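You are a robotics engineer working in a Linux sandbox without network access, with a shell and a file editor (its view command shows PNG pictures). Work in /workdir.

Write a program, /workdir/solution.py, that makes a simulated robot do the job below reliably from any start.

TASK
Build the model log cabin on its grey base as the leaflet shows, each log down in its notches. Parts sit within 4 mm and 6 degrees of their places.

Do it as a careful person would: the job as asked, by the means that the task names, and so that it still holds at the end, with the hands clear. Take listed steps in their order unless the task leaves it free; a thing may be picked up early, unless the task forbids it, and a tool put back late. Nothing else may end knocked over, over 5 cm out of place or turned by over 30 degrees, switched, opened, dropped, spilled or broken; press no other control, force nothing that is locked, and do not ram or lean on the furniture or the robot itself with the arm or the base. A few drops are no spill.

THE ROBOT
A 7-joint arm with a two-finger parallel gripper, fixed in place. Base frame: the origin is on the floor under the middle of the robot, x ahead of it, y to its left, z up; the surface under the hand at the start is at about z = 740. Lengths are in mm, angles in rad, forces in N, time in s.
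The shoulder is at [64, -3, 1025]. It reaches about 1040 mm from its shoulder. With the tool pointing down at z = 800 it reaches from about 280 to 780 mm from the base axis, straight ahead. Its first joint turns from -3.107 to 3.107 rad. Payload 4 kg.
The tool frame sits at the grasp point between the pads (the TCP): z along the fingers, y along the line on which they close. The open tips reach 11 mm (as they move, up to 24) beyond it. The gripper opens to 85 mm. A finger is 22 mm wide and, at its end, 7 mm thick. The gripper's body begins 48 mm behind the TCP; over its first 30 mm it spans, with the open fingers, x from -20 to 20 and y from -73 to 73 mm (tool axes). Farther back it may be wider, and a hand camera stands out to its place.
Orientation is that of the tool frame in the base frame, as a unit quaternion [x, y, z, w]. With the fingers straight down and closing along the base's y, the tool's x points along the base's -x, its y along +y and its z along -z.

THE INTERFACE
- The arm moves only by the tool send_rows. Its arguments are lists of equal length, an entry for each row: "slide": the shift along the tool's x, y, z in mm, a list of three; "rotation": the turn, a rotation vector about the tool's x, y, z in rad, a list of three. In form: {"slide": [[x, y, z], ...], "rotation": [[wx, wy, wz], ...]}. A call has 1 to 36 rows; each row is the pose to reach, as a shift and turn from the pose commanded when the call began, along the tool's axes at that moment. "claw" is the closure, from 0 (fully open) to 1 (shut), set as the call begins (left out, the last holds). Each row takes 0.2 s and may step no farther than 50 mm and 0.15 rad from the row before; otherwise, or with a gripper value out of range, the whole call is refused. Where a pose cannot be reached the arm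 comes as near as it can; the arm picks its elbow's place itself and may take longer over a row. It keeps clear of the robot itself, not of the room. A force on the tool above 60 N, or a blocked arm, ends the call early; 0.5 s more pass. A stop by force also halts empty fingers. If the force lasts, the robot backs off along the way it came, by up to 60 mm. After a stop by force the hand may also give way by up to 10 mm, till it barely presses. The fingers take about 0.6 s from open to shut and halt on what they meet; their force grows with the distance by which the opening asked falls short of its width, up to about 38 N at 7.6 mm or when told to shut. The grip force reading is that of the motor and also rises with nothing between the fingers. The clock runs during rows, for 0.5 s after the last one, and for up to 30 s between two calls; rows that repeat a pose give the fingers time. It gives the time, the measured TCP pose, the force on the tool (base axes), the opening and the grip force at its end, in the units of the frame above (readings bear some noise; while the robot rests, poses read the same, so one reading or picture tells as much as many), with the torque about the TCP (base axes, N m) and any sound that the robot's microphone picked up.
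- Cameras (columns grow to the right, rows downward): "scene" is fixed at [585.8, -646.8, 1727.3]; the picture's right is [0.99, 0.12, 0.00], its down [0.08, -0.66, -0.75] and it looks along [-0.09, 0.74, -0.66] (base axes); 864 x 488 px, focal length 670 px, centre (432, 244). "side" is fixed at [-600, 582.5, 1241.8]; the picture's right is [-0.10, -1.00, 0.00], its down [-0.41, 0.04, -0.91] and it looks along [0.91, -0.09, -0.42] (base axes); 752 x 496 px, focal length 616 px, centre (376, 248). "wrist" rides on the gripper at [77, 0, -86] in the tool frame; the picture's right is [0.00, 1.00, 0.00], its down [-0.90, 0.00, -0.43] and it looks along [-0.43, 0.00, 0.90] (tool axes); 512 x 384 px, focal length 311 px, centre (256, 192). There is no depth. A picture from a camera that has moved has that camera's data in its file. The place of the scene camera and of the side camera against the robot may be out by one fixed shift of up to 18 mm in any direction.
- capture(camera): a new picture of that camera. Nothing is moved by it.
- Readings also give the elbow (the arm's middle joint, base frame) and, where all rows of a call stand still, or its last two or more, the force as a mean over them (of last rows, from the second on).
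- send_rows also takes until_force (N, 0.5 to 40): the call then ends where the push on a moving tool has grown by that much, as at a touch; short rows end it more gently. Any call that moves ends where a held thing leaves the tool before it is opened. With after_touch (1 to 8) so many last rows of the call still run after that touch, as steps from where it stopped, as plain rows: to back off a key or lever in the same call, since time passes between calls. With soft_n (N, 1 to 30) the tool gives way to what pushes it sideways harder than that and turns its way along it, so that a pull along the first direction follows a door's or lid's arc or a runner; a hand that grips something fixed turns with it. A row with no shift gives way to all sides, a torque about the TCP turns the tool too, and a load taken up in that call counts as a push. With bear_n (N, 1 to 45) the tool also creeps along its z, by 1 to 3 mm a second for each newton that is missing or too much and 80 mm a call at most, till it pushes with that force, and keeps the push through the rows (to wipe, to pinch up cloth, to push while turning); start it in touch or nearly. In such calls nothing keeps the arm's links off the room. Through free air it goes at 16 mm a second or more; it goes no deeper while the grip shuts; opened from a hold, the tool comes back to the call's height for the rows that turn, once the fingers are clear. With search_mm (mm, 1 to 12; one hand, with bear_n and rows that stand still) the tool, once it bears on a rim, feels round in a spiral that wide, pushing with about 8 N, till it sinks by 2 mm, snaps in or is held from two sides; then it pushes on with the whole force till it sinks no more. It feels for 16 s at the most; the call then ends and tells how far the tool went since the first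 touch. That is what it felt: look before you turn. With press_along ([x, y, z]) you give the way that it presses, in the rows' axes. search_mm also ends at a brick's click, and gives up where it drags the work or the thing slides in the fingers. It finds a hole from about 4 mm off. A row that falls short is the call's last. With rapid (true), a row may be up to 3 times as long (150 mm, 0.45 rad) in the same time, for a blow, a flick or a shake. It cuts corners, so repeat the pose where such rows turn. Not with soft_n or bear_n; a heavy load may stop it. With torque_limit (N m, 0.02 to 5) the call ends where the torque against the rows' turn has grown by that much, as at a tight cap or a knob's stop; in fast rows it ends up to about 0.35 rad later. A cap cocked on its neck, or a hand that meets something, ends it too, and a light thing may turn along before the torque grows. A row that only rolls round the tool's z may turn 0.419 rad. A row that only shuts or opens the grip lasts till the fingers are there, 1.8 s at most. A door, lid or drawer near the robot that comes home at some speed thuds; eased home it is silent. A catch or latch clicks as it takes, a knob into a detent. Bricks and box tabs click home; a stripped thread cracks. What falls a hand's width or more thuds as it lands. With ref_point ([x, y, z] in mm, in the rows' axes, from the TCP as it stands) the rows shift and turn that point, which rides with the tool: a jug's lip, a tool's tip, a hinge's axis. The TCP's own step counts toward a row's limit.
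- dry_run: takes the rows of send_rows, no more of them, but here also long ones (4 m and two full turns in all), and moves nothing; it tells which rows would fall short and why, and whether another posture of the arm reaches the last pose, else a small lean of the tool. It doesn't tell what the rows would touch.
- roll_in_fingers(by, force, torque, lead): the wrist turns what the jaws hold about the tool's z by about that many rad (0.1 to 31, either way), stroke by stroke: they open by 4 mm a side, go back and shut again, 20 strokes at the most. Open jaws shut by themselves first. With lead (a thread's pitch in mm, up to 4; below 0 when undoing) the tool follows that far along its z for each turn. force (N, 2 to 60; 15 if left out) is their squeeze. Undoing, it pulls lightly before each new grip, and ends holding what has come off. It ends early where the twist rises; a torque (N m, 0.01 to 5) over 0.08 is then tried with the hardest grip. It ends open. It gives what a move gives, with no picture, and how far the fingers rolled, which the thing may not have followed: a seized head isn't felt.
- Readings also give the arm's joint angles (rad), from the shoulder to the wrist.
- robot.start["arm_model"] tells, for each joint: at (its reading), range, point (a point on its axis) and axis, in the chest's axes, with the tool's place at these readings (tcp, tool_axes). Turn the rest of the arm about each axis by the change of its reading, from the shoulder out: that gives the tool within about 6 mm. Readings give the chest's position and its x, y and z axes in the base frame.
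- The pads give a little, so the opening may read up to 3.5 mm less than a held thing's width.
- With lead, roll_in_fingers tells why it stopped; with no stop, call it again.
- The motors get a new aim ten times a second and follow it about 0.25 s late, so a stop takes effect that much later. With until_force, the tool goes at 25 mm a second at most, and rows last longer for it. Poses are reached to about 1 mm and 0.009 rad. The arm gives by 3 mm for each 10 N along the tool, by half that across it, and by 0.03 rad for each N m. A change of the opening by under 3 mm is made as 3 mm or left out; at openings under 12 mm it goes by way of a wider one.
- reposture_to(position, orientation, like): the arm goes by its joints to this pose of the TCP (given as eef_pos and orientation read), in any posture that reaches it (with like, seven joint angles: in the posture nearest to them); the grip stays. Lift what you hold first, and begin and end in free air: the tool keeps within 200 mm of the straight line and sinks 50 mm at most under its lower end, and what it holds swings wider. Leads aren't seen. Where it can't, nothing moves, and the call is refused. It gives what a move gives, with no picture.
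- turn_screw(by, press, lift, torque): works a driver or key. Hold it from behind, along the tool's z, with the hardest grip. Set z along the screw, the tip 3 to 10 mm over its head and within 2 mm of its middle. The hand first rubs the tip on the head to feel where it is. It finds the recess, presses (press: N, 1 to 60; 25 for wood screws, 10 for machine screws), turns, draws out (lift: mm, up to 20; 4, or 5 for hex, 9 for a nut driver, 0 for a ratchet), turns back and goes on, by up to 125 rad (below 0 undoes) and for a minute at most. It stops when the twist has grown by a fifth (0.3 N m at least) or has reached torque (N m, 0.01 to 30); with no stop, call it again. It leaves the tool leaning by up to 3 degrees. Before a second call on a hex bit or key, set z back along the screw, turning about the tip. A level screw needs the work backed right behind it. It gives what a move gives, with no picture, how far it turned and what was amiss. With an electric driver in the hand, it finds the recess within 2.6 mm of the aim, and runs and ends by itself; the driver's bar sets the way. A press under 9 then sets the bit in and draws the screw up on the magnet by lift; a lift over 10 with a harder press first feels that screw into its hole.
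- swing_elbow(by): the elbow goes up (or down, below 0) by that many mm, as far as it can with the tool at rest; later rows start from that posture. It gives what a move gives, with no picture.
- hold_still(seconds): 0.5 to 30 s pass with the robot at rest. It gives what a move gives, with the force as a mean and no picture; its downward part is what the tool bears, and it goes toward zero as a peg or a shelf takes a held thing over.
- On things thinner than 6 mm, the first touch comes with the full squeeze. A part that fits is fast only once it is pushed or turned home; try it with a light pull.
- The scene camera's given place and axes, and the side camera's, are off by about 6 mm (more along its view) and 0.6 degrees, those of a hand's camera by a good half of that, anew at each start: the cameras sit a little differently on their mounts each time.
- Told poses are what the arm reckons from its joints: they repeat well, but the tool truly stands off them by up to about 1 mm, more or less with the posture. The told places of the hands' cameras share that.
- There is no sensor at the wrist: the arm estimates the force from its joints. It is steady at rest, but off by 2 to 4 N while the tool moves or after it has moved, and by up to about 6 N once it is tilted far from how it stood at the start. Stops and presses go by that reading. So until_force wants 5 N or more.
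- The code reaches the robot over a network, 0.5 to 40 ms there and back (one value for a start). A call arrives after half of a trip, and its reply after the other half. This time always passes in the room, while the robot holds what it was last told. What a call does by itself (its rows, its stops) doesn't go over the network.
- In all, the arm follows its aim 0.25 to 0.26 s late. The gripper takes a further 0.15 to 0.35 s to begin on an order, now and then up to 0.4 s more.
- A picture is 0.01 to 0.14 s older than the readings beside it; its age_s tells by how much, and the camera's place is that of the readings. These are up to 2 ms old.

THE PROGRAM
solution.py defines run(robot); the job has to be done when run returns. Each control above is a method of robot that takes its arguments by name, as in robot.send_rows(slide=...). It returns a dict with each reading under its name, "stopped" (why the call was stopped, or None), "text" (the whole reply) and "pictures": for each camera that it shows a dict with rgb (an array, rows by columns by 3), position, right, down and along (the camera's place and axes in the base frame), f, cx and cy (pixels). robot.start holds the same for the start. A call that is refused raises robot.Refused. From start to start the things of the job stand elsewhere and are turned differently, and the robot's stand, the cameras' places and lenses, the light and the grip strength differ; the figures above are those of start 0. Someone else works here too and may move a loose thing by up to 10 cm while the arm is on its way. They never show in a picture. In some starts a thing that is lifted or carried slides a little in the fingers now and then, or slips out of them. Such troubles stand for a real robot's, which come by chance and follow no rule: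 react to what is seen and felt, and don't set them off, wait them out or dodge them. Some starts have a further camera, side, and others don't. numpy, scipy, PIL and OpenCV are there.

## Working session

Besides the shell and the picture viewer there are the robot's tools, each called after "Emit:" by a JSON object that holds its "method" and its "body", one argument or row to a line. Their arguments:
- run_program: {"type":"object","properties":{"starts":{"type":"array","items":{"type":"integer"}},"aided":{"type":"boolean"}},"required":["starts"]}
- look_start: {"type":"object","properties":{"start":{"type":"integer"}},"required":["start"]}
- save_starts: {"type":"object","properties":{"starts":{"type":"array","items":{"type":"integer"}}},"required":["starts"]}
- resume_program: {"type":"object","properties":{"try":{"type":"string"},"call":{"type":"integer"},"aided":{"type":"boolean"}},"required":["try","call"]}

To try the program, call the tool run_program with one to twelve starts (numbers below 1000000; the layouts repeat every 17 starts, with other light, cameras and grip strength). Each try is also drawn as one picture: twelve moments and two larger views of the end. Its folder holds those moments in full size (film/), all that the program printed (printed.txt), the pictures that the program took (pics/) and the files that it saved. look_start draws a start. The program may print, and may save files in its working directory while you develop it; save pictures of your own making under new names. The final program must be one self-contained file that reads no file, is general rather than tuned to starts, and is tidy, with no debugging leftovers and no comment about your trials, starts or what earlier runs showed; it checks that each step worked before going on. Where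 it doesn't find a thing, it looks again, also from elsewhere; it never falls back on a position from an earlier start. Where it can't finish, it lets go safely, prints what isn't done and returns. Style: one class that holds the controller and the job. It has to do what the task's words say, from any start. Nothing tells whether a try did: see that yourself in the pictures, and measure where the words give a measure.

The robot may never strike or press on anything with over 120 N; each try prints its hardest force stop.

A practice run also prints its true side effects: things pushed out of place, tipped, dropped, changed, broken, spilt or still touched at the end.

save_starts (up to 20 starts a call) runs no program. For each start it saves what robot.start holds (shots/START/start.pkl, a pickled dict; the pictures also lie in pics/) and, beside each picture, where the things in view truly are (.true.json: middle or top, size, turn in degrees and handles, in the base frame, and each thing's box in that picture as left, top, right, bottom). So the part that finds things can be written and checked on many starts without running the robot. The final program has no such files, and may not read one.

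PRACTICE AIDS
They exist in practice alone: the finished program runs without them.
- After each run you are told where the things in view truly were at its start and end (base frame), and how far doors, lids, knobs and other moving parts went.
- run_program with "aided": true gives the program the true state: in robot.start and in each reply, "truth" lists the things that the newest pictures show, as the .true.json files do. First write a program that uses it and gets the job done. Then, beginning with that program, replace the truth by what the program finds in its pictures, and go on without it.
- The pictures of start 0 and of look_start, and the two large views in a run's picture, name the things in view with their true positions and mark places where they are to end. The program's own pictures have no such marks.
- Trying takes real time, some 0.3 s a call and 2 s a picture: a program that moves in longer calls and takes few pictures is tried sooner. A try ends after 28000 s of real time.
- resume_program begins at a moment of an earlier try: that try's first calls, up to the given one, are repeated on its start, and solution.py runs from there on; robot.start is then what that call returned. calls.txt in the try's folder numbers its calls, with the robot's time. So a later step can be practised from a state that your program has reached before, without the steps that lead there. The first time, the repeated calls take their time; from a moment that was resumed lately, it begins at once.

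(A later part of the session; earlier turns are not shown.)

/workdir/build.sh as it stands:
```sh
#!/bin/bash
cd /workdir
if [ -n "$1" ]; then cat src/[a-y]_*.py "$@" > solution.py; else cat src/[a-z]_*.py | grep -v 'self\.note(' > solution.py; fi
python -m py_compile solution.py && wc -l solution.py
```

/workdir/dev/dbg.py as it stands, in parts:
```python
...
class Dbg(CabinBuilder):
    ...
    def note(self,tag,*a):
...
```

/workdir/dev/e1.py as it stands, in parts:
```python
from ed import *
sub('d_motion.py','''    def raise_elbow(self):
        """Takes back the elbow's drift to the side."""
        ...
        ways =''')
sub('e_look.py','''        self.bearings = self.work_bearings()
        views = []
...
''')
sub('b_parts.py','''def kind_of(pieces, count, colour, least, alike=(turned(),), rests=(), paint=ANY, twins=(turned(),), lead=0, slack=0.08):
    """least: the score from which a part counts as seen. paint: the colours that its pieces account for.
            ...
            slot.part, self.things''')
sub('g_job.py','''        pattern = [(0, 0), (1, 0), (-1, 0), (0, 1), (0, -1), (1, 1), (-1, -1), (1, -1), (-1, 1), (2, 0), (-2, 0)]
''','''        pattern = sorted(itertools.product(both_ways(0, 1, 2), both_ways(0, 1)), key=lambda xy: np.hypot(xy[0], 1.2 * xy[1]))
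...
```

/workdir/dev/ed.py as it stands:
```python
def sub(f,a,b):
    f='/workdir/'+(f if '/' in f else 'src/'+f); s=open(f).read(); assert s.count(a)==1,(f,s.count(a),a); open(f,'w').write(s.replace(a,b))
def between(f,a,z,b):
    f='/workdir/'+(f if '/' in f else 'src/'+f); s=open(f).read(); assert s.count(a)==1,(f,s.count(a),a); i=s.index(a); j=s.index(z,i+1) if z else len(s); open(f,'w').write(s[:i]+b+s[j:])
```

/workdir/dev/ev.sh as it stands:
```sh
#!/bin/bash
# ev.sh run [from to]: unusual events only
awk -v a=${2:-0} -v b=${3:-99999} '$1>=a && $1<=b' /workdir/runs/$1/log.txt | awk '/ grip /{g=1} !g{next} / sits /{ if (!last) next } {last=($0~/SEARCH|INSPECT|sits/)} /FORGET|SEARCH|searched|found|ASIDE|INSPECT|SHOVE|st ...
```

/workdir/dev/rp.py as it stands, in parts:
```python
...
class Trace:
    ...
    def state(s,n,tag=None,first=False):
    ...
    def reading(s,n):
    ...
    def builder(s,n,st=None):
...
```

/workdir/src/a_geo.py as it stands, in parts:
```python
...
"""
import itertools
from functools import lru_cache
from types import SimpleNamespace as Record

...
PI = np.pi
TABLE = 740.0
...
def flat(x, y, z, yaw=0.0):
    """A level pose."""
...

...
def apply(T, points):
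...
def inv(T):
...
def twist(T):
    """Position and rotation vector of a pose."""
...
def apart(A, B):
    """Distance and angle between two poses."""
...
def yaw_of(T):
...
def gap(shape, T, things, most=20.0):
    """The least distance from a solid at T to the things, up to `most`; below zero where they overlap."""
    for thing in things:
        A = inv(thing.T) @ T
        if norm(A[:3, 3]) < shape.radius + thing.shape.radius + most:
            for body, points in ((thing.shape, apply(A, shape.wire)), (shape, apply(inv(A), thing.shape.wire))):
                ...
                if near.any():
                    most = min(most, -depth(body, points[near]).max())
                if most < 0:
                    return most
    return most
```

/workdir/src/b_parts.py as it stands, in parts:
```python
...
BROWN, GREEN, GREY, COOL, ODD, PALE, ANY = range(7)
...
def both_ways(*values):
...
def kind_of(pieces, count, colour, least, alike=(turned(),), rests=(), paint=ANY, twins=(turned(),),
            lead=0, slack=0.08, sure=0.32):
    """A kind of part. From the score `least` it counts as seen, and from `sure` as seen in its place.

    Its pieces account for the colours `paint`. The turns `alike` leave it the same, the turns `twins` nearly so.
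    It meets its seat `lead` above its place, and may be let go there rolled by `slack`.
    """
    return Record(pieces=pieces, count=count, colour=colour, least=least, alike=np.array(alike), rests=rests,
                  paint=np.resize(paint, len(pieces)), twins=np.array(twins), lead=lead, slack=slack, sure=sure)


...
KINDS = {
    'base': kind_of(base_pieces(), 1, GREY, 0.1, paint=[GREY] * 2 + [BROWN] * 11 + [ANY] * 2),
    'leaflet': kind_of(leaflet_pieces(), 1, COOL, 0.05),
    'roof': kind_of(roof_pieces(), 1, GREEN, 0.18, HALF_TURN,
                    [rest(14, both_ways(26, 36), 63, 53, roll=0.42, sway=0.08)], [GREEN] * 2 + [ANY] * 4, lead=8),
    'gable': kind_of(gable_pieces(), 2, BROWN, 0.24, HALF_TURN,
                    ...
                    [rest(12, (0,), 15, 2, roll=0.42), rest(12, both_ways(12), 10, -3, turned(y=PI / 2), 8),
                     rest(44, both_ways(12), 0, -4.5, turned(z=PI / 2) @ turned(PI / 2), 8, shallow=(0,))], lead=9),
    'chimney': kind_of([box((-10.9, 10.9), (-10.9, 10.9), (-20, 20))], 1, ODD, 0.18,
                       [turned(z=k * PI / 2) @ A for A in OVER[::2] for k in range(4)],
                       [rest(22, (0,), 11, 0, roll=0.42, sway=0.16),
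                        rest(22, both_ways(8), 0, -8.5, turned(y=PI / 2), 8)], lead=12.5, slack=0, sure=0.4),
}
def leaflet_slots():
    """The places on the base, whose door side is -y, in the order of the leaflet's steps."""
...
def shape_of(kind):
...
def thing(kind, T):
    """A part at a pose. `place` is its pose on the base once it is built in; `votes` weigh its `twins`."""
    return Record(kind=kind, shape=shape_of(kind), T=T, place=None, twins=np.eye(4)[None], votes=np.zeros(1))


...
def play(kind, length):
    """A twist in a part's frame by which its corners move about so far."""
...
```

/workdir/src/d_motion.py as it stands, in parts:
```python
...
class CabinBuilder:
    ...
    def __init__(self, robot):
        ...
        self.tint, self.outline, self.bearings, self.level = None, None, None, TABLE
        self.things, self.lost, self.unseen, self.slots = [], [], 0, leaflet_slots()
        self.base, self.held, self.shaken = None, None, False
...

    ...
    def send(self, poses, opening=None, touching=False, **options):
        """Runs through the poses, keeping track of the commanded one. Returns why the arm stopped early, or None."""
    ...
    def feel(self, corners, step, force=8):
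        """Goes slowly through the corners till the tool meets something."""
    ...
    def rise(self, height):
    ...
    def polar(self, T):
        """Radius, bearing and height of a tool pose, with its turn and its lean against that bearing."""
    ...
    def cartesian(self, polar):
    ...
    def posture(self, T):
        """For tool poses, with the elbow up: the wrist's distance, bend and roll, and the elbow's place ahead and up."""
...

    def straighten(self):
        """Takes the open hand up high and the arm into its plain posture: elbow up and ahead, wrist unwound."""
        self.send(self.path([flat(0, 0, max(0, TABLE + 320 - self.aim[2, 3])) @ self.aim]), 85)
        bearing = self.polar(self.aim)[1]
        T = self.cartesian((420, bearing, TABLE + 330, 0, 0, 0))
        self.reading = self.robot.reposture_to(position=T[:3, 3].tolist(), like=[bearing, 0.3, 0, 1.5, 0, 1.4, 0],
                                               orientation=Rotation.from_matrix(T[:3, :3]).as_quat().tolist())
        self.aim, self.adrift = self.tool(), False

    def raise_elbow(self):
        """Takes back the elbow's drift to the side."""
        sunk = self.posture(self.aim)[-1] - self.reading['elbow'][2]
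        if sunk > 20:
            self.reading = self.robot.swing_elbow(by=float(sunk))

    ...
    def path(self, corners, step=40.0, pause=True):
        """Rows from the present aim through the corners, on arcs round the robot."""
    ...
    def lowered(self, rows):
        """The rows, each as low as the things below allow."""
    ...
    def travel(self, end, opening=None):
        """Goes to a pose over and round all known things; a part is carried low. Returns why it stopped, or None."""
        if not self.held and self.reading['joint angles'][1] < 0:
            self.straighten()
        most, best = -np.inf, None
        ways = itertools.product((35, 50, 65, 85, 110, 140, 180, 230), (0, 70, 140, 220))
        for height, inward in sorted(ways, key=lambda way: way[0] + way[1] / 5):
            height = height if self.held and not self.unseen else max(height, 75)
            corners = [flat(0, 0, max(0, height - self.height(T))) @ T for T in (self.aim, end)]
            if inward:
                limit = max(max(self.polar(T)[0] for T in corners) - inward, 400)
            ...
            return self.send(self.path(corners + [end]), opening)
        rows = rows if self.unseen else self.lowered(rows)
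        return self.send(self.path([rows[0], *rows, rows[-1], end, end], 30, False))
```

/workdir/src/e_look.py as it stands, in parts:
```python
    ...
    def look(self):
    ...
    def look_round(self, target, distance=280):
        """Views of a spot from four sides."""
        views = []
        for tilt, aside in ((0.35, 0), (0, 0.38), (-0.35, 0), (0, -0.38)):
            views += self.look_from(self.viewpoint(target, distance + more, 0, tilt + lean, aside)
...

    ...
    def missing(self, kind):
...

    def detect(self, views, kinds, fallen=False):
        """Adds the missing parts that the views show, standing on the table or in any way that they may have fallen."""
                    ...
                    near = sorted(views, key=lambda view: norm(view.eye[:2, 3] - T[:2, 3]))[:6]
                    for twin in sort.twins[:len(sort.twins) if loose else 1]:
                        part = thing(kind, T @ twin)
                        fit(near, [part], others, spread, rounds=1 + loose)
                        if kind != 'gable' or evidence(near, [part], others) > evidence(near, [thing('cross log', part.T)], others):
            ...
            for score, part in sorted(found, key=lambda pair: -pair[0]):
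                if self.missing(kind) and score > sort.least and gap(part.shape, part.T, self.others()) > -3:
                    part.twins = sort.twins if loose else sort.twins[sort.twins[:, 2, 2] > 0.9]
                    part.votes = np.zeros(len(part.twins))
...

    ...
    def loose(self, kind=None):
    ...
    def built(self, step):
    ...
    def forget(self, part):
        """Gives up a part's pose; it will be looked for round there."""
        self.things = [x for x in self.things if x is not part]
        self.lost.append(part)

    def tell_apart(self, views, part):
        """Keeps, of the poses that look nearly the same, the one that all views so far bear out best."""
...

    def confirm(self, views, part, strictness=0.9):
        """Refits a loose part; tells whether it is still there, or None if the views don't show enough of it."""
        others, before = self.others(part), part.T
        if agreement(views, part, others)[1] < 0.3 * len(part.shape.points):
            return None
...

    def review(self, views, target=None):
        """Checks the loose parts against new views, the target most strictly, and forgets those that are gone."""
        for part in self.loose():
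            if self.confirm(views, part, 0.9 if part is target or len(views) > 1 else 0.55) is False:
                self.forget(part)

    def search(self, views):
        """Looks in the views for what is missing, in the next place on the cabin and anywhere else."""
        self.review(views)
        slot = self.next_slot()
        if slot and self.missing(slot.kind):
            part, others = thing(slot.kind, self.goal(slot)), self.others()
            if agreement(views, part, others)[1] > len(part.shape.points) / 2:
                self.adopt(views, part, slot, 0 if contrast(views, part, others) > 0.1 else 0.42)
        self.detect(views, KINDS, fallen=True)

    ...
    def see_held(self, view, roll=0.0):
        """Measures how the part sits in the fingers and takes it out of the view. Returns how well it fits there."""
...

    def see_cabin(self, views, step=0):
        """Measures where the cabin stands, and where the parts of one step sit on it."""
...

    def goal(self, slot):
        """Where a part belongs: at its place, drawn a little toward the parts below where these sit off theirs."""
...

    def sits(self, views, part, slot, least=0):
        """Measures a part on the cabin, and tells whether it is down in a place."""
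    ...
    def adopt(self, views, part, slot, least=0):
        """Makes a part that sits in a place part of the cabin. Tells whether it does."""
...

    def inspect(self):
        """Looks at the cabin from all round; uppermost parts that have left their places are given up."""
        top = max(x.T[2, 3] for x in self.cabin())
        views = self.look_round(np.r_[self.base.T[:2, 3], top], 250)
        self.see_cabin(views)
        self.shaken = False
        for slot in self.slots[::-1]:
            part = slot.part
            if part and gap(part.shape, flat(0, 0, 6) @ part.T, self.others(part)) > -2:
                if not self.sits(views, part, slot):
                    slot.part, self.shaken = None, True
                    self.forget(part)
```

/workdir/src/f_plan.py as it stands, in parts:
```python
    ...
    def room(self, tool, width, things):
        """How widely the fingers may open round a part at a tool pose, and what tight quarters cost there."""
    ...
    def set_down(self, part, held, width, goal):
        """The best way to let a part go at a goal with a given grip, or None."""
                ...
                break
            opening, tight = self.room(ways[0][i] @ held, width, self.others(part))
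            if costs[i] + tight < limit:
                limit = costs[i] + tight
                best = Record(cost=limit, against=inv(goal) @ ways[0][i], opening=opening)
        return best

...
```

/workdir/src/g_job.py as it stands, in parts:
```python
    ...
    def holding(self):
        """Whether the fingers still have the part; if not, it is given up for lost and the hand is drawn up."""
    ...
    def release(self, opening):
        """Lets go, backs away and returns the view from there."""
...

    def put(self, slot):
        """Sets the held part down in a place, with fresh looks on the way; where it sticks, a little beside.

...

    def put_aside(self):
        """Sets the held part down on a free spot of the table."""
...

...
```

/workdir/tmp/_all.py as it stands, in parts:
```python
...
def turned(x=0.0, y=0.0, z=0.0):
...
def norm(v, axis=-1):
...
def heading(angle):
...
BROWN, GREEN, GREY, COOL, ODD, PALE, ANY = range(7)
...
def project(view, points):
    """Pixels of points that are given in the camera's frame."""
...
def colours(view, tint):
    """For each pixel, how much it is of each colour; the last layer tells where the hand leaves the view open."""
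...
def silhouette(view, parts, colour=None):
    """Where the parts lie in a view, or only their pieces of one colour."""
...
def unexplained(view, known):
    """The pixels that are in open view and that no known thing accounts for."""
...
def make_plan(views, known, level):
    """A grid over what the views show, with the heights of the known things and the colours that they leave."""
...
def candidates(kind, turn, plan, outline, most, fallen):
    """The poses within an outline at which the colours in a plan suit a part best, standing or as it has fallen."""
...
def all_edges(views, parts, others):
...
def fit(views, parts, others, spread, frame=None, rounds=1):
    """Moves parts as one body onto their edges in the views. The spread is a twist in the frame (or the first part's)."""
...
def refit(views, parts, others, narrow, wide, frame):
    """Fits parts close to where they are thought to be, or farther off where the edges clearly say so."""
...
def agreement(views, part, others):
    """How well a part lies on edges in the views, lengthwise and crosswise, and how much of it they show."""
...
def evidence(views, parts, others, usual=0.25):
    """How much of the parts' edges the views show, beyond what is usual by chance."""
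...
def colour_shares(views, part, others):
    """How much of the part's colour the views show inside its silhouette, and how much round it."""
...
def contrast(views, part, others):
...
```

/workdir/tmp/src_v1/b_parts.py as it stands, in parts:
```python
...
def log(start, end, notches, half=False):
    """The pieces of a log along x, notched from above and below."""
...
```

View /workdir/tmp/o.png

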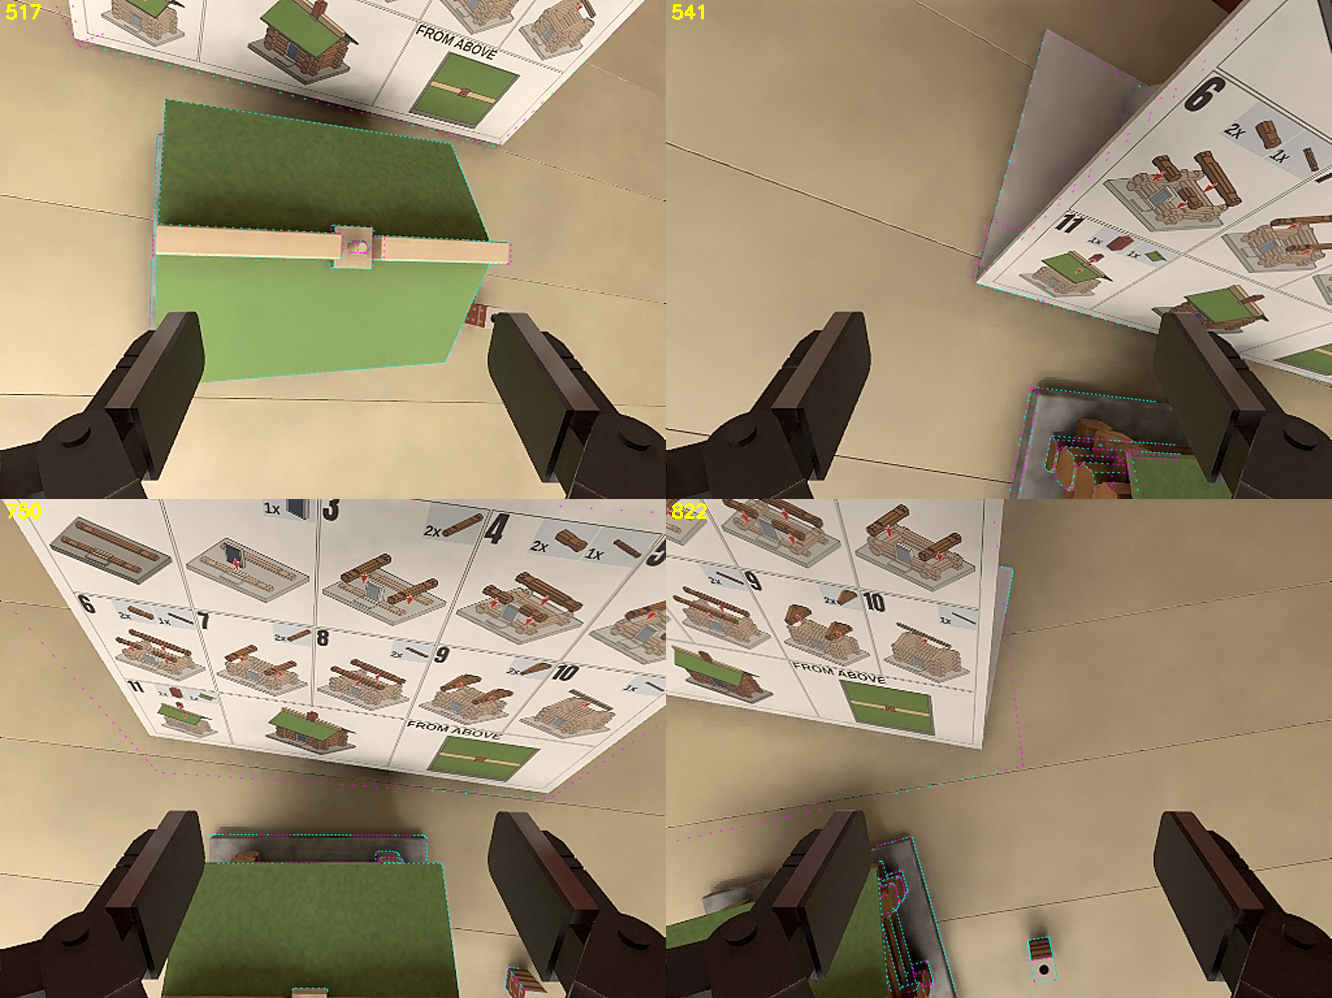

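```bash
cd /workdir/dev && cat > e2.py <<'E'
from ed import *
sub('a_geo.py','''                if most < 0:
                    return most''','''                if most < -3:
                    return most''')
between('d_motion.py','    def straighten(self):','    def raise_elbow(self):','''    def straighten(self):
        """Takes the open hand up high; an arm that is bent over backward or wound up goes into its plain posture."""
        self.send(self.path([flat(0, 0, max(0, TABLE + 320 - self.aim[2, 3])) @ self.aim]), 85)
        _, bearing, _, turn, *_ = self.polar(self.aim)
        for radius, height in itertools.product((420, 480, 360), (330, 400)):
            if self.reading['joint angles'][1] < 0 or abs(turn - self.reading['joint angles'][6]) > PI:
                T = self.cartesian((radius, bearing, TABLE + height, 0, 0, 0))
                with suppress(self.robot.Refused):
                    self.reading = self.robot.reposture_to(
                        position=T[:3, 3].tolist(), orientation=Rotation.from_matrix(T[:3, :3]).as_quat().tolist(),
                        like=[bearing, 0.3, 0, 1.5, 0, 1.4, 0])
                    self.aim, self.adrift, turn = self.tool(), False, 0

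''')
sub('e_look.py','''        self.straighten()
        views = []
''','''        views = []
''')
sub('e_look.py','''        self.send(self.path([flat(0, 0, max(0, TABLE + 320 - self.aim[2, 3])) @ self.aim]), 85)
        views = []''','''        self.straighten()
        views = []''')
sub('a_geo.py','import itertools\n','import itertools\nfrom contextlib import suppress\n')
sub('d_motion.py','self.things, self.lost, self.unseen, self.slots = [], [], 0, leaflet_slots()','self.things, self.lost, self.phantoms, self.unseen, self.slots = [], [], [], 0, leaflet_slots()')
sub('b_parts.py','''    return Record(kind=kind, shape=shape_of(kind), T=T, place=None, twins=np.eye(4)[None], votes=np.zeros(1))''',
'''    return Record(kind=kind, shape=shape_of(kind), T=T, place=None, twins=np.eye(4)[None], votes=np.zeros(1),
                  doubtful=False)''')
sub('e_look.py','''                if self.missing(kind) and score > sort.least and gap(part.shape, part.T, self.others()) > -3:
''','''                part.doubtful = score < 1.5 * sort.least
                if self.missing(kind) and score > sort.least and self.plausible(part):
''')
sub('e_look.py','''    def detect(self, views''','''    def plausible(self, part):
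        """Whether a find is clear of all known things, and is neither a bit of the leaflet nor one that came to nothing."""
        sheet = [x for x in self.things if x.kind == 'leaflet' and KINDS[part.kind].colour == COOL]
        again = any(x.kind == part.kind and apart(x.T, part.T)[0] < 15 for x in self.phantoms)
        return (gap(part.shape, part.T, self.others()) > -3 and gap(part.shape, part.T, sheet, 30) >= 30
                and not (again and part.doubtful))

    def detect(self, views''')
sub('e_look.py','''        self.lost.append(part)
''','''        self.lost.append(part)
        self.phantoms += [part] * part.doubtful
''')
between('e_look.py','    def review(self','    def search(self','''    def review(self, views, target=None):
        """Checks the loose parts against new views, the target most strictly, and forgets those that are gone."""
        for part in self.loose():
            there = self.confirm(views, part, 0.9 if part is target or len(views) > 1 else 0.55)
            if there and part is target and part.doubtful:
                there = bool(agreement(views, part, self.others(part))[0] > max(KINDS[part.kind].sure, 0.3))
                part.doubtful = not there
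            if there is False:
                self.forget(part)

''')
between('e_look.py','    def see_cabin(self','    def goal(self','''    def move_cabin(self, T):
        """Takes the cabin to stand level at a pose, and returns that."""
        upright = flat(*T[:2, 3], self.level, yaw_of(T))
        for part in self.cabin():
            part.T = upright @ part.place
        return upright

    def see_cabin(self, views, step=0):
        """Measures where the cabin stands, and where the parts of one step sit on it. False if it is seen to be gone."""
        cabin, others, upright = self.cabin(), self.others(), self.move_cabin(self.base.T)
        shown = sum(len(edges.pixel) for edges in all_edges(views, cabin, others))
        if shown > 150:
            refit(views, cabin, others, (0.7, 0.7, 0.5, 0.002, 0.002, 0.004), (2, 2, 0.6, 0.002, 0.002, 0.015), upright)
        self.note(' cabin', twist(inv(upright) @ self.base.T), evidence(views, cabin, others, 0) / (shown + 1e-9), shown)
        if shown > 150 and evidence(views, cabin, others, 0.2) < 0:
            self.move_cabin(upright)
            return False
        for part in (slot.part for slot in self.built(step)):
            fit(views, [part], others, play(part.kind, 0.4) * (1, 1, 0, 0, 0, 1), rounds=0)
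            part.place = inv(self.base.T) @ part.T
        return True

    def find_cabin(self, views):
        """Finds the cabin again after it has been pushed away."""
        cabin, start, found = self.cabin(), self.base.T, []
        for x, y in itertools.product(both_ways(0, 35, 70), repeat=2):
            upright = self.move_cabin(flat(x, y, 0) @ start)
            fit(views, cabin, self.others(), np.array([12, 12, 0, 0, 0, 0.12]), upright, rounds=2)
            found.append((evidence(views, cabin, self.others()), self.base.T))
        self.move_cabin(max(found, key=lambda pair: pair[0])[1])

''')
between('e_look.py','    def inspect(self',None,'''    def inspect(self):
        """Looks at the cabin from all round; uppermost parts that are seen to have left their places are given up."""
        for _ in range(3):
            views = self.look_round(np.r_[self.base.T[:2, 3], max(x.T[2, 3] for x in self.cabin())], 250)
            if self.see_cabin(views):
                break
            self.find_cabin(views)
        self.shaken = False
        for slot in self.slots[::-1]:
            part = slot.part
            if part and gap(part.shape, flat(0, 0, 6) @ part.T, self.others(part)) > -2:
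                if self.in_view(views, part) and not self.sits(views, part, slot):
                    slot.part, self.shaken = None, True
                    self.forget(part)
''')
sub('e_look.py','''            part, others = thing(slot.kind, self.goal(slot)), self.others()
            if agreement(views, part, others)[1] > len(part.shape.points) / 2:
                self.adopt(views, part, slot, 0 if contrast(views, part, others) > 0.1 else 0.42)
''','''            part = thing(slot.kind, self.goal(slot))
            if self.in_view(views, part):
                self.adopt(views, part, slot, 0 if contrast(views, part, self.others()) > 0.1 else 0.42)
''')
sub('e_look.py','''    def confirm(self, views''','''    def in_view(self, views, part, share=0.5):
        return agreement(views, part, self.others(part))[1] > share * len(part.shape.points)

    def confirm(self, views''')
sub('e_look.py','''        if agreement(views, part, others)[1] < 0.3 * len(part.shape.points):''','''        if not self.in_view(views, part, 0.3):''')
between('g_job.py','    def put(self','    def put_aside(self','''    def over(self, slot, way, offset, height):
        """The tool pose that holds the part over a place, a little beside it."""
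        return flat(0, 0, height) @ self.goal(slot) @ flat(*offset, 0) @ way.against @ inv(self.held.seat)

    def check(self, slot):
        """Looks at the held part and at the cabin below it. Tells whether both are as they should be."""
        if not self.holding():
            return False
        view = self.look()
        if self.see_held(view) < 0.15:
            return False
        self.shaken = not self.see_cabin([view], slot.step - 1)
        return not self.shaken

    def put(self, slot):
        """Sets the held part down in a place, with fresh looks on the way; where it sticks, a little beside.

        Returns the view after letting go, or None.
        """
        part, lead, bumps = self.held.part, KINDS[slot.kind].lead, 0
        way = self.set_down(part, inv(self.held.seat), self.held.width, self.goal(slot))
        if not way or self.travel(self.over(slot, way, (0, 0), lead + 25)) or not self.check(slot):
            return None
        for offset in sorted(itertools.product(both_ways(0, 1.1, 2.2), both_ways(0, 1.2)), key=norm):
            opening, tight = self.room(self.over(slot, way, (0, 0), 0), self.held.width, self.others())
            if np.isinf(tight) or bumps > 2:
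                break
            tool = self.over(slot, way, offset, lead + 3)
            clear = flat(0, 0, max(0, tool[2, 3] - self.aim[2, 3])) @ self.aim
            self.send(self.path([clear, tool], 15), until_force=10)
            if not self.check(slot):
                break
            tool = self.over(slot, way, offset, 0)
            self.feel([flat(0, 0, lead + 1.5) @ tool, tool], 5)
            if not self.holding():
                return None
            target = tool @ self.held.seat
            self.see_held(self.look())
            high = (apply(part.T, part.shape.corners) - apply(target, part.shape.corners))[:, 2]
            self.note(' down', *map(float, offset), self.tool()[2, 3] - tool[2, 3], high.mean(), high.max())
            if self.tool()[2, 3] - tool[2, 3] < 1.5 or (high.mean() < 3 and high.max() < 4.8):
                return self.release(opening)
            bumps += high.mean() > lead + 2.5
        self.rise(lead + 20)
        self.shaken = True
        return None

''')
sub('f_plan.py','''            opening, tight = self.room(ways[0][i] @ held, width, self.others(part))
            if costs[i] + tight < limit:
                limit = costs[i] + tight
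                best = Record(cost=limit, against=inv(goal) @ ways[0][i], opening=opening)''','''            cost = costs[i] + self.room(ways[0][i] @ held, width, self.others(part))[1]
            if cost < limit:
                best, limit = Record(cost=cost, against=inv(goal) @ ways[0][i]), cost''')
E
python e2.py && cd .. && ./build.sh dev/dbg.py && sed -n 1,58p src/a_geo.py && cat dev/lib.py | head -20
```

```text
1678 solution.py
"""Builds the model log cabin on its base, step by step as the leaflet shows.

Every part is a union of convex pieces. The wrist camera finds a part by its colour in plan views
of the table and then fits its edges. The same models serve to choose grasps that keep clear.
Lengths are in mm and angles in rad.
"""
import itertools
from contextlib import suppress
from functools import lru_cache
from types import SimpleNamespace as Record

import cv2
import numpy as np
from scipy.ndimage import minimum_filter1d
from scipy.optimize import least_squares
from scipy.spatial import ConvexHull, cKDTree
from scipy.spatial.transform import Rotation

PI = np.pi
TABLE = 740.0


# ---------------------------------------------------------------- geometry

def pose(position=(0, 0, 0), turn=(0, 0, 0)):
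    """A 4 x 4 pose from a position and a rotation vector."""
    T = np.eye(4)
    T[:3, :3] = cv2.Rodrigues(np.array(turn, float))[0]
    T[:3, 3] = position
    return T


def flat(x, y, z, yaw=0.0):
    """A level pose."""
    return pose((x, y, z), (0, 0, yaw))


def turned(x=0.0, y=0.0, z=0.0):
    return pose(turn=(x, y, z))


def apply(T, points):
    return np.asarray(points) @ T[:3, :3].T + T[:3, 3]


def inv(T):
    return np.linalg.inv(T)


def norm(v, axis=-1):
    return np.linalg.norm(v, axis=axis)


def twist(T):
    """Position and rotation vector of a pose."""
    return np.r_[T[:3, 3], Rotation.from_matrix(T[:3, :3]).as_rotvec()]


import os; os.environ["OMP_NUM_THREADS"]=os.environ["OPENBLAS_NUM_THREADS"]="1"
import sys,pickle,time,json,glob; sys.path.insert(0,'/workdir/dev')
open('/workdir/tmp/_all.py','w').write(''.join(open(f).read() for f in sorted(glob.glob('/workdir/src/[a-y]_*.py'))))
exec(compile(open('/workdir/tmp/_all.py').read(),'/workdir/tmp/_all.py','exec'))
from mont import mont
cv2.setNumThreads(0); np.set_printoptions(suppress=True,precision=2,linewidth=170)
def drawv(view,rgb,parts,others=None,k=2):
    im=cv2.resize(rgb,None,fx=k,fy=k,interpolation=cv2.INTER_CUBIC)
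    im=np.clip(255*(im/230.)**.8,0,255).astype(np.uint8)
    for e in all_edges([view],parts,parts if others is None else others):
        r,w=nearest_edge(e,2)
        for u,t,rr,ww in zip(e.pixel,e.tangent,r,w):
            p=(u+.5)*k-.5; cv2.line(im,tuple(np.round((p-t*k*.6)*16).astype(int)),tuple(np.round((p+t*k*.6)*16).astype(int)),(0,255,255) if abs(rr)<.9 and ww>.15 else (255,0,255),1,cv2.LINE_AA,4)
    return im
def truth(k):
    T={}
    for f in glob.glob(f'/workdir/shots/{k%17}/pics/*.true.json'):
        for t in json.load(open(f))['things']: T[(t['name'],tuple(t['centre']))]=t
    return list(T.values())
def load(fn,calib=True):
```

```bash
cd /workdir/dev && cat > e3.py <<'E'
from ed import *
sub('g_job.py','''            tool = self.over(slot, way, offset, lead + 3)
            clear = flat(0, 0, max(0, tool[2, 3] - self.aim[2, 3])) @ self.aim
            self.send(self.path([clear, tool], 15), until_force=10)
''','''            self.send(self.path([self.over(slot, way, offset, lead + 3)], 15), until_force=10)
''')
sub('g_job.py','''            bumps += high.mean() > lead + 2.5
''','''            bumps += high.mean() > lead + 2.5
            self.rise(max(lead + 3 - high.mean(), 3))
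''')
sub('d_motion.py','''        for height, inward in sorted(ways, key=lambda way: way[0] + way[1] / 5):
            height = height if self.held and not self.unseen else max(height, 75)
            corners = [flat(0, 0, max(0, height - self.height(T))) @ T for T in (self.aim, end)]
''','''        least = 0 if self.held and not self.unseen else 75
        if self.shaken:
            least = max(x.T[2, 3] for x in self.cabin()) - self.level + 75
        for height, inward in sorted(ways, key=lambda way: way[0] + way[1] / 5):
            corners = [flat(0, 0, max(0, max(height, least) - self.height(T))) @ T for T in (self.aim, end)]
''')
sub('d_motion.py','rows = rows if self.unseen else self.lowered(rows)','rows = rows if least else self.lowered(rows)')
E
python e3.py; cat > t38.py <<'E'
from rp import *
from multiprocessing import Pool
def one(run):
    t=Trace(run); R=[]
    for s in t.states:
        n=s['n']
        if s['tag']!=' cabin' or t.log[n-1][0]!='capture': continue
        b=t.builder(n,s); v=t.view(n,s)
        if b.held: v.open=v.open*(cv2.dilate(silhouette(v,[b.held.part]),np.ones((7,7)))==0)
        c,o=b.cabin(),b.others()
        sh=sum(len(e.pixel) for e in all_edges([v],c,o))
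        if sh>150: R.append((round(evidence([v],c,o,0)/sh,2),sh,run,n,len(c)))
    return R
if __name__=='__main__':
    R=sorted(sum(Pool(2).map(one,sys.argv[1:]),[])); print(len(R),R[len(R)//2]); print(*R[:14],sep='\n')
    t=Trace('017_start28')
    for n in (434,436):
        s=t.state(n); b=t.builder(n,s); p=b.loose('chimney')[0]; v=t.view(n,s); b.note=lambda *a:0
        b.confirm([v],p); print(agreement([v],p,b.others(p)))
E
python t38.py 017_start18 017_start20 017_start21 017_start22 017_start27 015_start25 015_start30 015_start31 015_start32 015_start33
```

```text
577 (np.float64(0.48), 905, '017_start22', 267, 13)
(np.float64(0.35), 416, '017_start22', 226, 11)
(np.float64(0.37), 336, '017_start21', 175, 8)
(np.float64(0.37), 473, '015_start25', 296, 15)
(np.float64(0.37), 654, '017_start21', 316, 15)
(np.float64(0.38), 218, '017_start22', 71, 2)
(np.float64(0.38), 238, '017_start21', 71, 2)
(np.float64(0.39), 323, '017_start21', 69, 2)
(np.float64(0.39), 340, '017_start21', 158, 7)
(np.float64(0.39), 419, '017_start27', 268, 13)
(np.float64(0.39), 441, '017_start27', 199, 9)
(np.float64(0.39), 662, '017_start21', 232, 11)
(np.float64(0.39), 682, '017_start21', 318, 15)
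(np.float64(0.39), 974, '017_start21', 323, 15)
(np.float64(0.4), 297, '015_start30', 185, 7)
(np.float64(0.3242948141722055), np.float64(56.826184303896326))
(np.float64(0.3658551417529897), np.float64(59.65389393539616))
```

```bash
cd /workdir/dev && cat > t39.py <<'E'
from rp import *
rng=np.random.default_rng(0)
for run,n in (('017_start24',213),('017_start28',517),('017_start21',333)):
    t=Trace(run); s=t.state(n-8); caps=[i for i in range(n-8,n+1) if t.log[i-1][0]=='capture'][-4:]
    V=[t.view(i,s) for i in caps]
    for k in range(4):
        b=t.builder(n,s); b.note=lambda *a:0; T0=b.base.T
        d=heading(rng.uniform(0,7))*(0,30,65,100)[k]; b.move_cabin(flat(*d)@T0@turned(z=rng.uniform(-.25,.25)*(k>0)))
        t0=time.time(); ok=b.see_cabin(V)
        if not ok: b.find_cabin(V)
        print(run,k,ok,b.see_cabin(V),b.base.T[:2,3],np.degrees(yaw_of(b.base.T)).round(1),T0[:2,3],np.degrees(yaw_of(T0)).round(1),round(time.time()-t0))
E
python t39.py
```

```text
017_start24 0 True True [572.24 432.8 ] -42.0 [574.43 426.82] -46.5 2
017_start24 1 False True [557.28 415.84] -40.8 [574.43 426.82] -46.5 19
017_start24 2 False True [557.3  415.87] -40.8 [574.43 426.82] -46.5 18
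017_start24 3 False True [557.31 415.84] -40.8 [574.43 426.82] -46.5 13
017_start28 0 True True [642.7   85.24] -83.6 [642.56  85.52] -83.7 5
017_start28 1 False True [642.73  85.21] -83.6 [642.56  85.52] -83.7 42
017_start28 2 False True [642.72  85.23] -83.6 [642.56  85.52] -83.7 35
017_start28 3 False True [642.71  85.21] -83.6 [642.56  85.52] -83.7 35
017_start21 0 True True [717.85 125.4 ] 94.9 [718.45 125.1 ] 94.7 3
017_start21 1 False True [717.71 125.38] 95.0 [718.45 125.1 ] 94.7 25
017_start21 2 False True [717.7  125.37] 95.0 [718.45 125.1 ] 94.7 23
017_start21 3 False True [717.7 125.4] 95.0 [718.45 125.1 ] 94.7 26
```

```bash
cd /workdir/dev && sed -i 's/evidence(views, cabin, others, 0.2) < 0/evidence(views, cabin, others, 0.27) < 0/' ../src/e_look.py && cat > t40.py <<'E'
from rp import *
t=Trace('017_start28')
for n,nv in ((46,99),(101,27)):
    s=t.state(101,'SEARCH'); b=t.builder(n,s)
    caps=[i for i in range(2,n+1) if t.log[i-1][0]=='capture' and 'wrist' in t.log[i-1][2]['pictures']][-nv:]
    V=[t.view(i,s) for i in caps]; o=b.others()
    plan=make_plan(V,o,b.level)
    C=candidates('chimney',turned(),plan,b.outline,10,n>50)
    print([(np.round(T[:3,3]).astype(int).tolist(),round(np.degrees(yaw_of(T)))) for T in C])
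    idx=np.argsort([norm(v.eye[:2,3]-(446,87)) for v in V])[:6]; near=[V[i] for i in idx]
    for T in C[:3]+[flat(446.4,87.2,760,y) for y in (0,.4,.8,1.2)]:
        p=thing('chimney',T); fit(near,[p],o,play('chimney',4)*(.75,.75,.12,0,0,1)); print(p.T[:3,3],round(np.degrees(yaw_of(p.T))),np.round(agreement(near,p,o),2),colour_shares(near,p,o))
ims=[]
for v in near:
    u=project(v,apply(inv(v.eye),(446,87,760))).astype(int); u=np.clip(u,40,(470,340))
    ims.append(np.vstack([cv2.resize(x[u[1]-40:u[1]+40,u[0]-40:u[0]+40],None,fx=3,fy=3) for x in (v.rgb,np.dstack([(v.colours[...,ODD]*unexplained(v,o)*255).astype(np.uint8)]*3))]))
cv2.imwrite('../tmp/o.png',np.hstack(ims)[...,::-1])
E
python t40.py
```

```text
[([442, 83, 759], 172), ([442, 83, 759], 80), ([602, -101, 759], 160), ([458, 91, 759], 149), ([598, -169, 759], 11), ([602, -101, 759], 80), ([598, -137, 759], 160), ([598, -153, 759], 160), ([454, 95, 759], 80), ([598, -137, 759], 69)]
[447.05  83.14 759.06] 157 [  0.21 296.47] [0.71 0.1 ]
[444.84  81.96 759.  ] 62 [  0.2  324.04] [0.69 0.15]
[ 600.91 -101.95  759.05] 168 [  0.3  160.79] [0.86 0.13]
[444.41  88.76 760.03] 17 [  0.38 304.64] [0.76 0.07]
[445.98  87.05 760.03] 33 [  0.68 290.47] [0.81 0.02]
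[446.1   86.86 760.02] 35 [  0.67 286.2 ] [0.81 0.02]
[446.34  85.33 759.99] 49 [  0.35 298.49] [0.77 0.04]
[([450, 86, 760], 126), ([452, 80, 761], 126), ([452, 87, 760], 103), ([454, 83, 761], 115), ([451, 84, 760], 115), ([452, 84, 761], 126), ([453, 87, 760], 11), ([453, 87, 761], 69), ([452, 84, 760], 138), ([454, 87, 760], 80)]
[449.13  85.64 760.3 ] 114 [  0.18 292.2 ] [0.58 0.03]
[453.04  79.98 760.87] 112 [  0.21 276.03] [0.53 0.07]
[450.43  86.95 760.15] 104 [  0.11 271.26] [0.57 0.03]
[446.97  86.65 759.98] 22 [  0.45 275.05] [0.76 0.01]
[446.01  87.11 760.04] 32 [  0.64 300.74] [0.75 0.01]
[446.07  87.07 760.05] 33 [  0.64 300.92] [0.75 0.01]
[448.88  87.24 760.01] 52 [  0.34 287.22] [0.77 0.02]
```

```bash
cd /workdir/dev && cat > e4.py <<'E'
from ed import *
sub('b_parts.py','lead=0, slack=0.08, sure=0.32):','lead=0, slack=0.08, sure=0.32, vague=0):')
sub('b_parts.py','''    It meets its seat `lead` above its place, and may be let go there rolled by `slack`.
    """
    return Record(pieces=pieces, count=count, colour=colour, least=least, alike=np.array(alike), rests=rests,
                  paint=np.resize(paint, len(pieces)), twins=np.array(twins), lead=lead, slack=slack, sure=sure)''',
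'''    It meets its seat `lead` above its place, and may be let go there rolled by `slack`. Colour alone leaves its
    heading open by `vague`.
    """
    return Record(pieces=pieces, count=count, colour=colour, least=least, alike=np.array(alike), rests=rests, sure=sure,
                  paint=np.resize(paint, len(pieces)), twins=np.array(twins), lead=lead, slack=slack, vague=vague)''')
sub('b_parts.py','shallow=(0,))], lead=9),','shallow=(0,))],\n                    lead=9, vague=0.3),')
sub('b_parts.py','slack=0, sure=0.4),','slack=0, sure=0.4, vague=0.52),')
sub('e_look.py','''                    for twin in sort.twins[:len(sort.twins) if loose else 1]:
                        part = thing(kind, T @ twin)
''','''                    for twin, yaw in itertools.product(sort.twins if loose else sort.twins[:1], both_ways(0, sort.vague)):
                        part = thing(kind, flat(*T[:3, 3], yaw) @ flat(*-T[:3, 3]) @ T @ twin)
''')
E
python e4.py; cd ..; ./build.sh dev/dbg.py; dev/ev.sh 017_start21; dev/ev.sh 017_start20;  dev/ev.sh 017_start18;  dev/ev.sh 017_start22;  dev/ev.sh 017_start27
```

```text
1681 solution.py
292 ASIDE
295 stop 4: the force on the tool chang err [1.01 -1.74 -7.04 0.35 -0.16 0.18] F [-1.5, 2.4, 11.1] o
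295 FORGET long log [573.75 -111.15 757.78]
296 stop 3: the held thing left the too err [-4.38 1.75 38.75 -0.17 0. 0.07] F [-1.9, 1.7, 1.8] open
305 SEARCH 4 ['long log']
305 found long log 0.38 [576.44 -110.02 750.95] [-0.01 -0.55 0.83]
305 searched []
323 FORGET long log [671.2 120.53 821.76]
333 SEARCH 4 ['long log']
333 found long log 0.3 [671.79 121.91 822.92] [-0. -0.27 0.96]
333 searched []
439 end [1.71 2.81 -6.53 -0.9 -4.74 4.71] 739.8 786.9 []
175 stop 6: the held thing left the too err [-271.1 194.56 28.32 -0.28 -0.37 -66.06] F [-0.8, 0.6, 1
175 FORGET cross log [605.39 310.49 786.06]
184 SEARCH 4 ['cross log']
184 found cross log 0.61 [562.05 325.71 750.39] [0. 1. -0.]
184 searched []
269 grip cross log False 5.09 0.0 32
277 ASIDE
422 end [-0.05 -0.9 -1.82 0.9 1.98 -1.6 ] 739.23 749.9 []
390 end [1.1 -2.15 6.83 -1.44 0.24 9.85] 739.4 663.4 []
388 end [1.85 -3.06 -0.88 -0.75 -2.31 1.93] 739.65 684.6 []
145 FORGET long log [348.98 477.8 775.92]
153 SEARCH 4 ['long log']
153 searched []
393 end [-0.08 4.23 -4.76 4.84 -1.45 -0.13] 739.28 663.7 []
```

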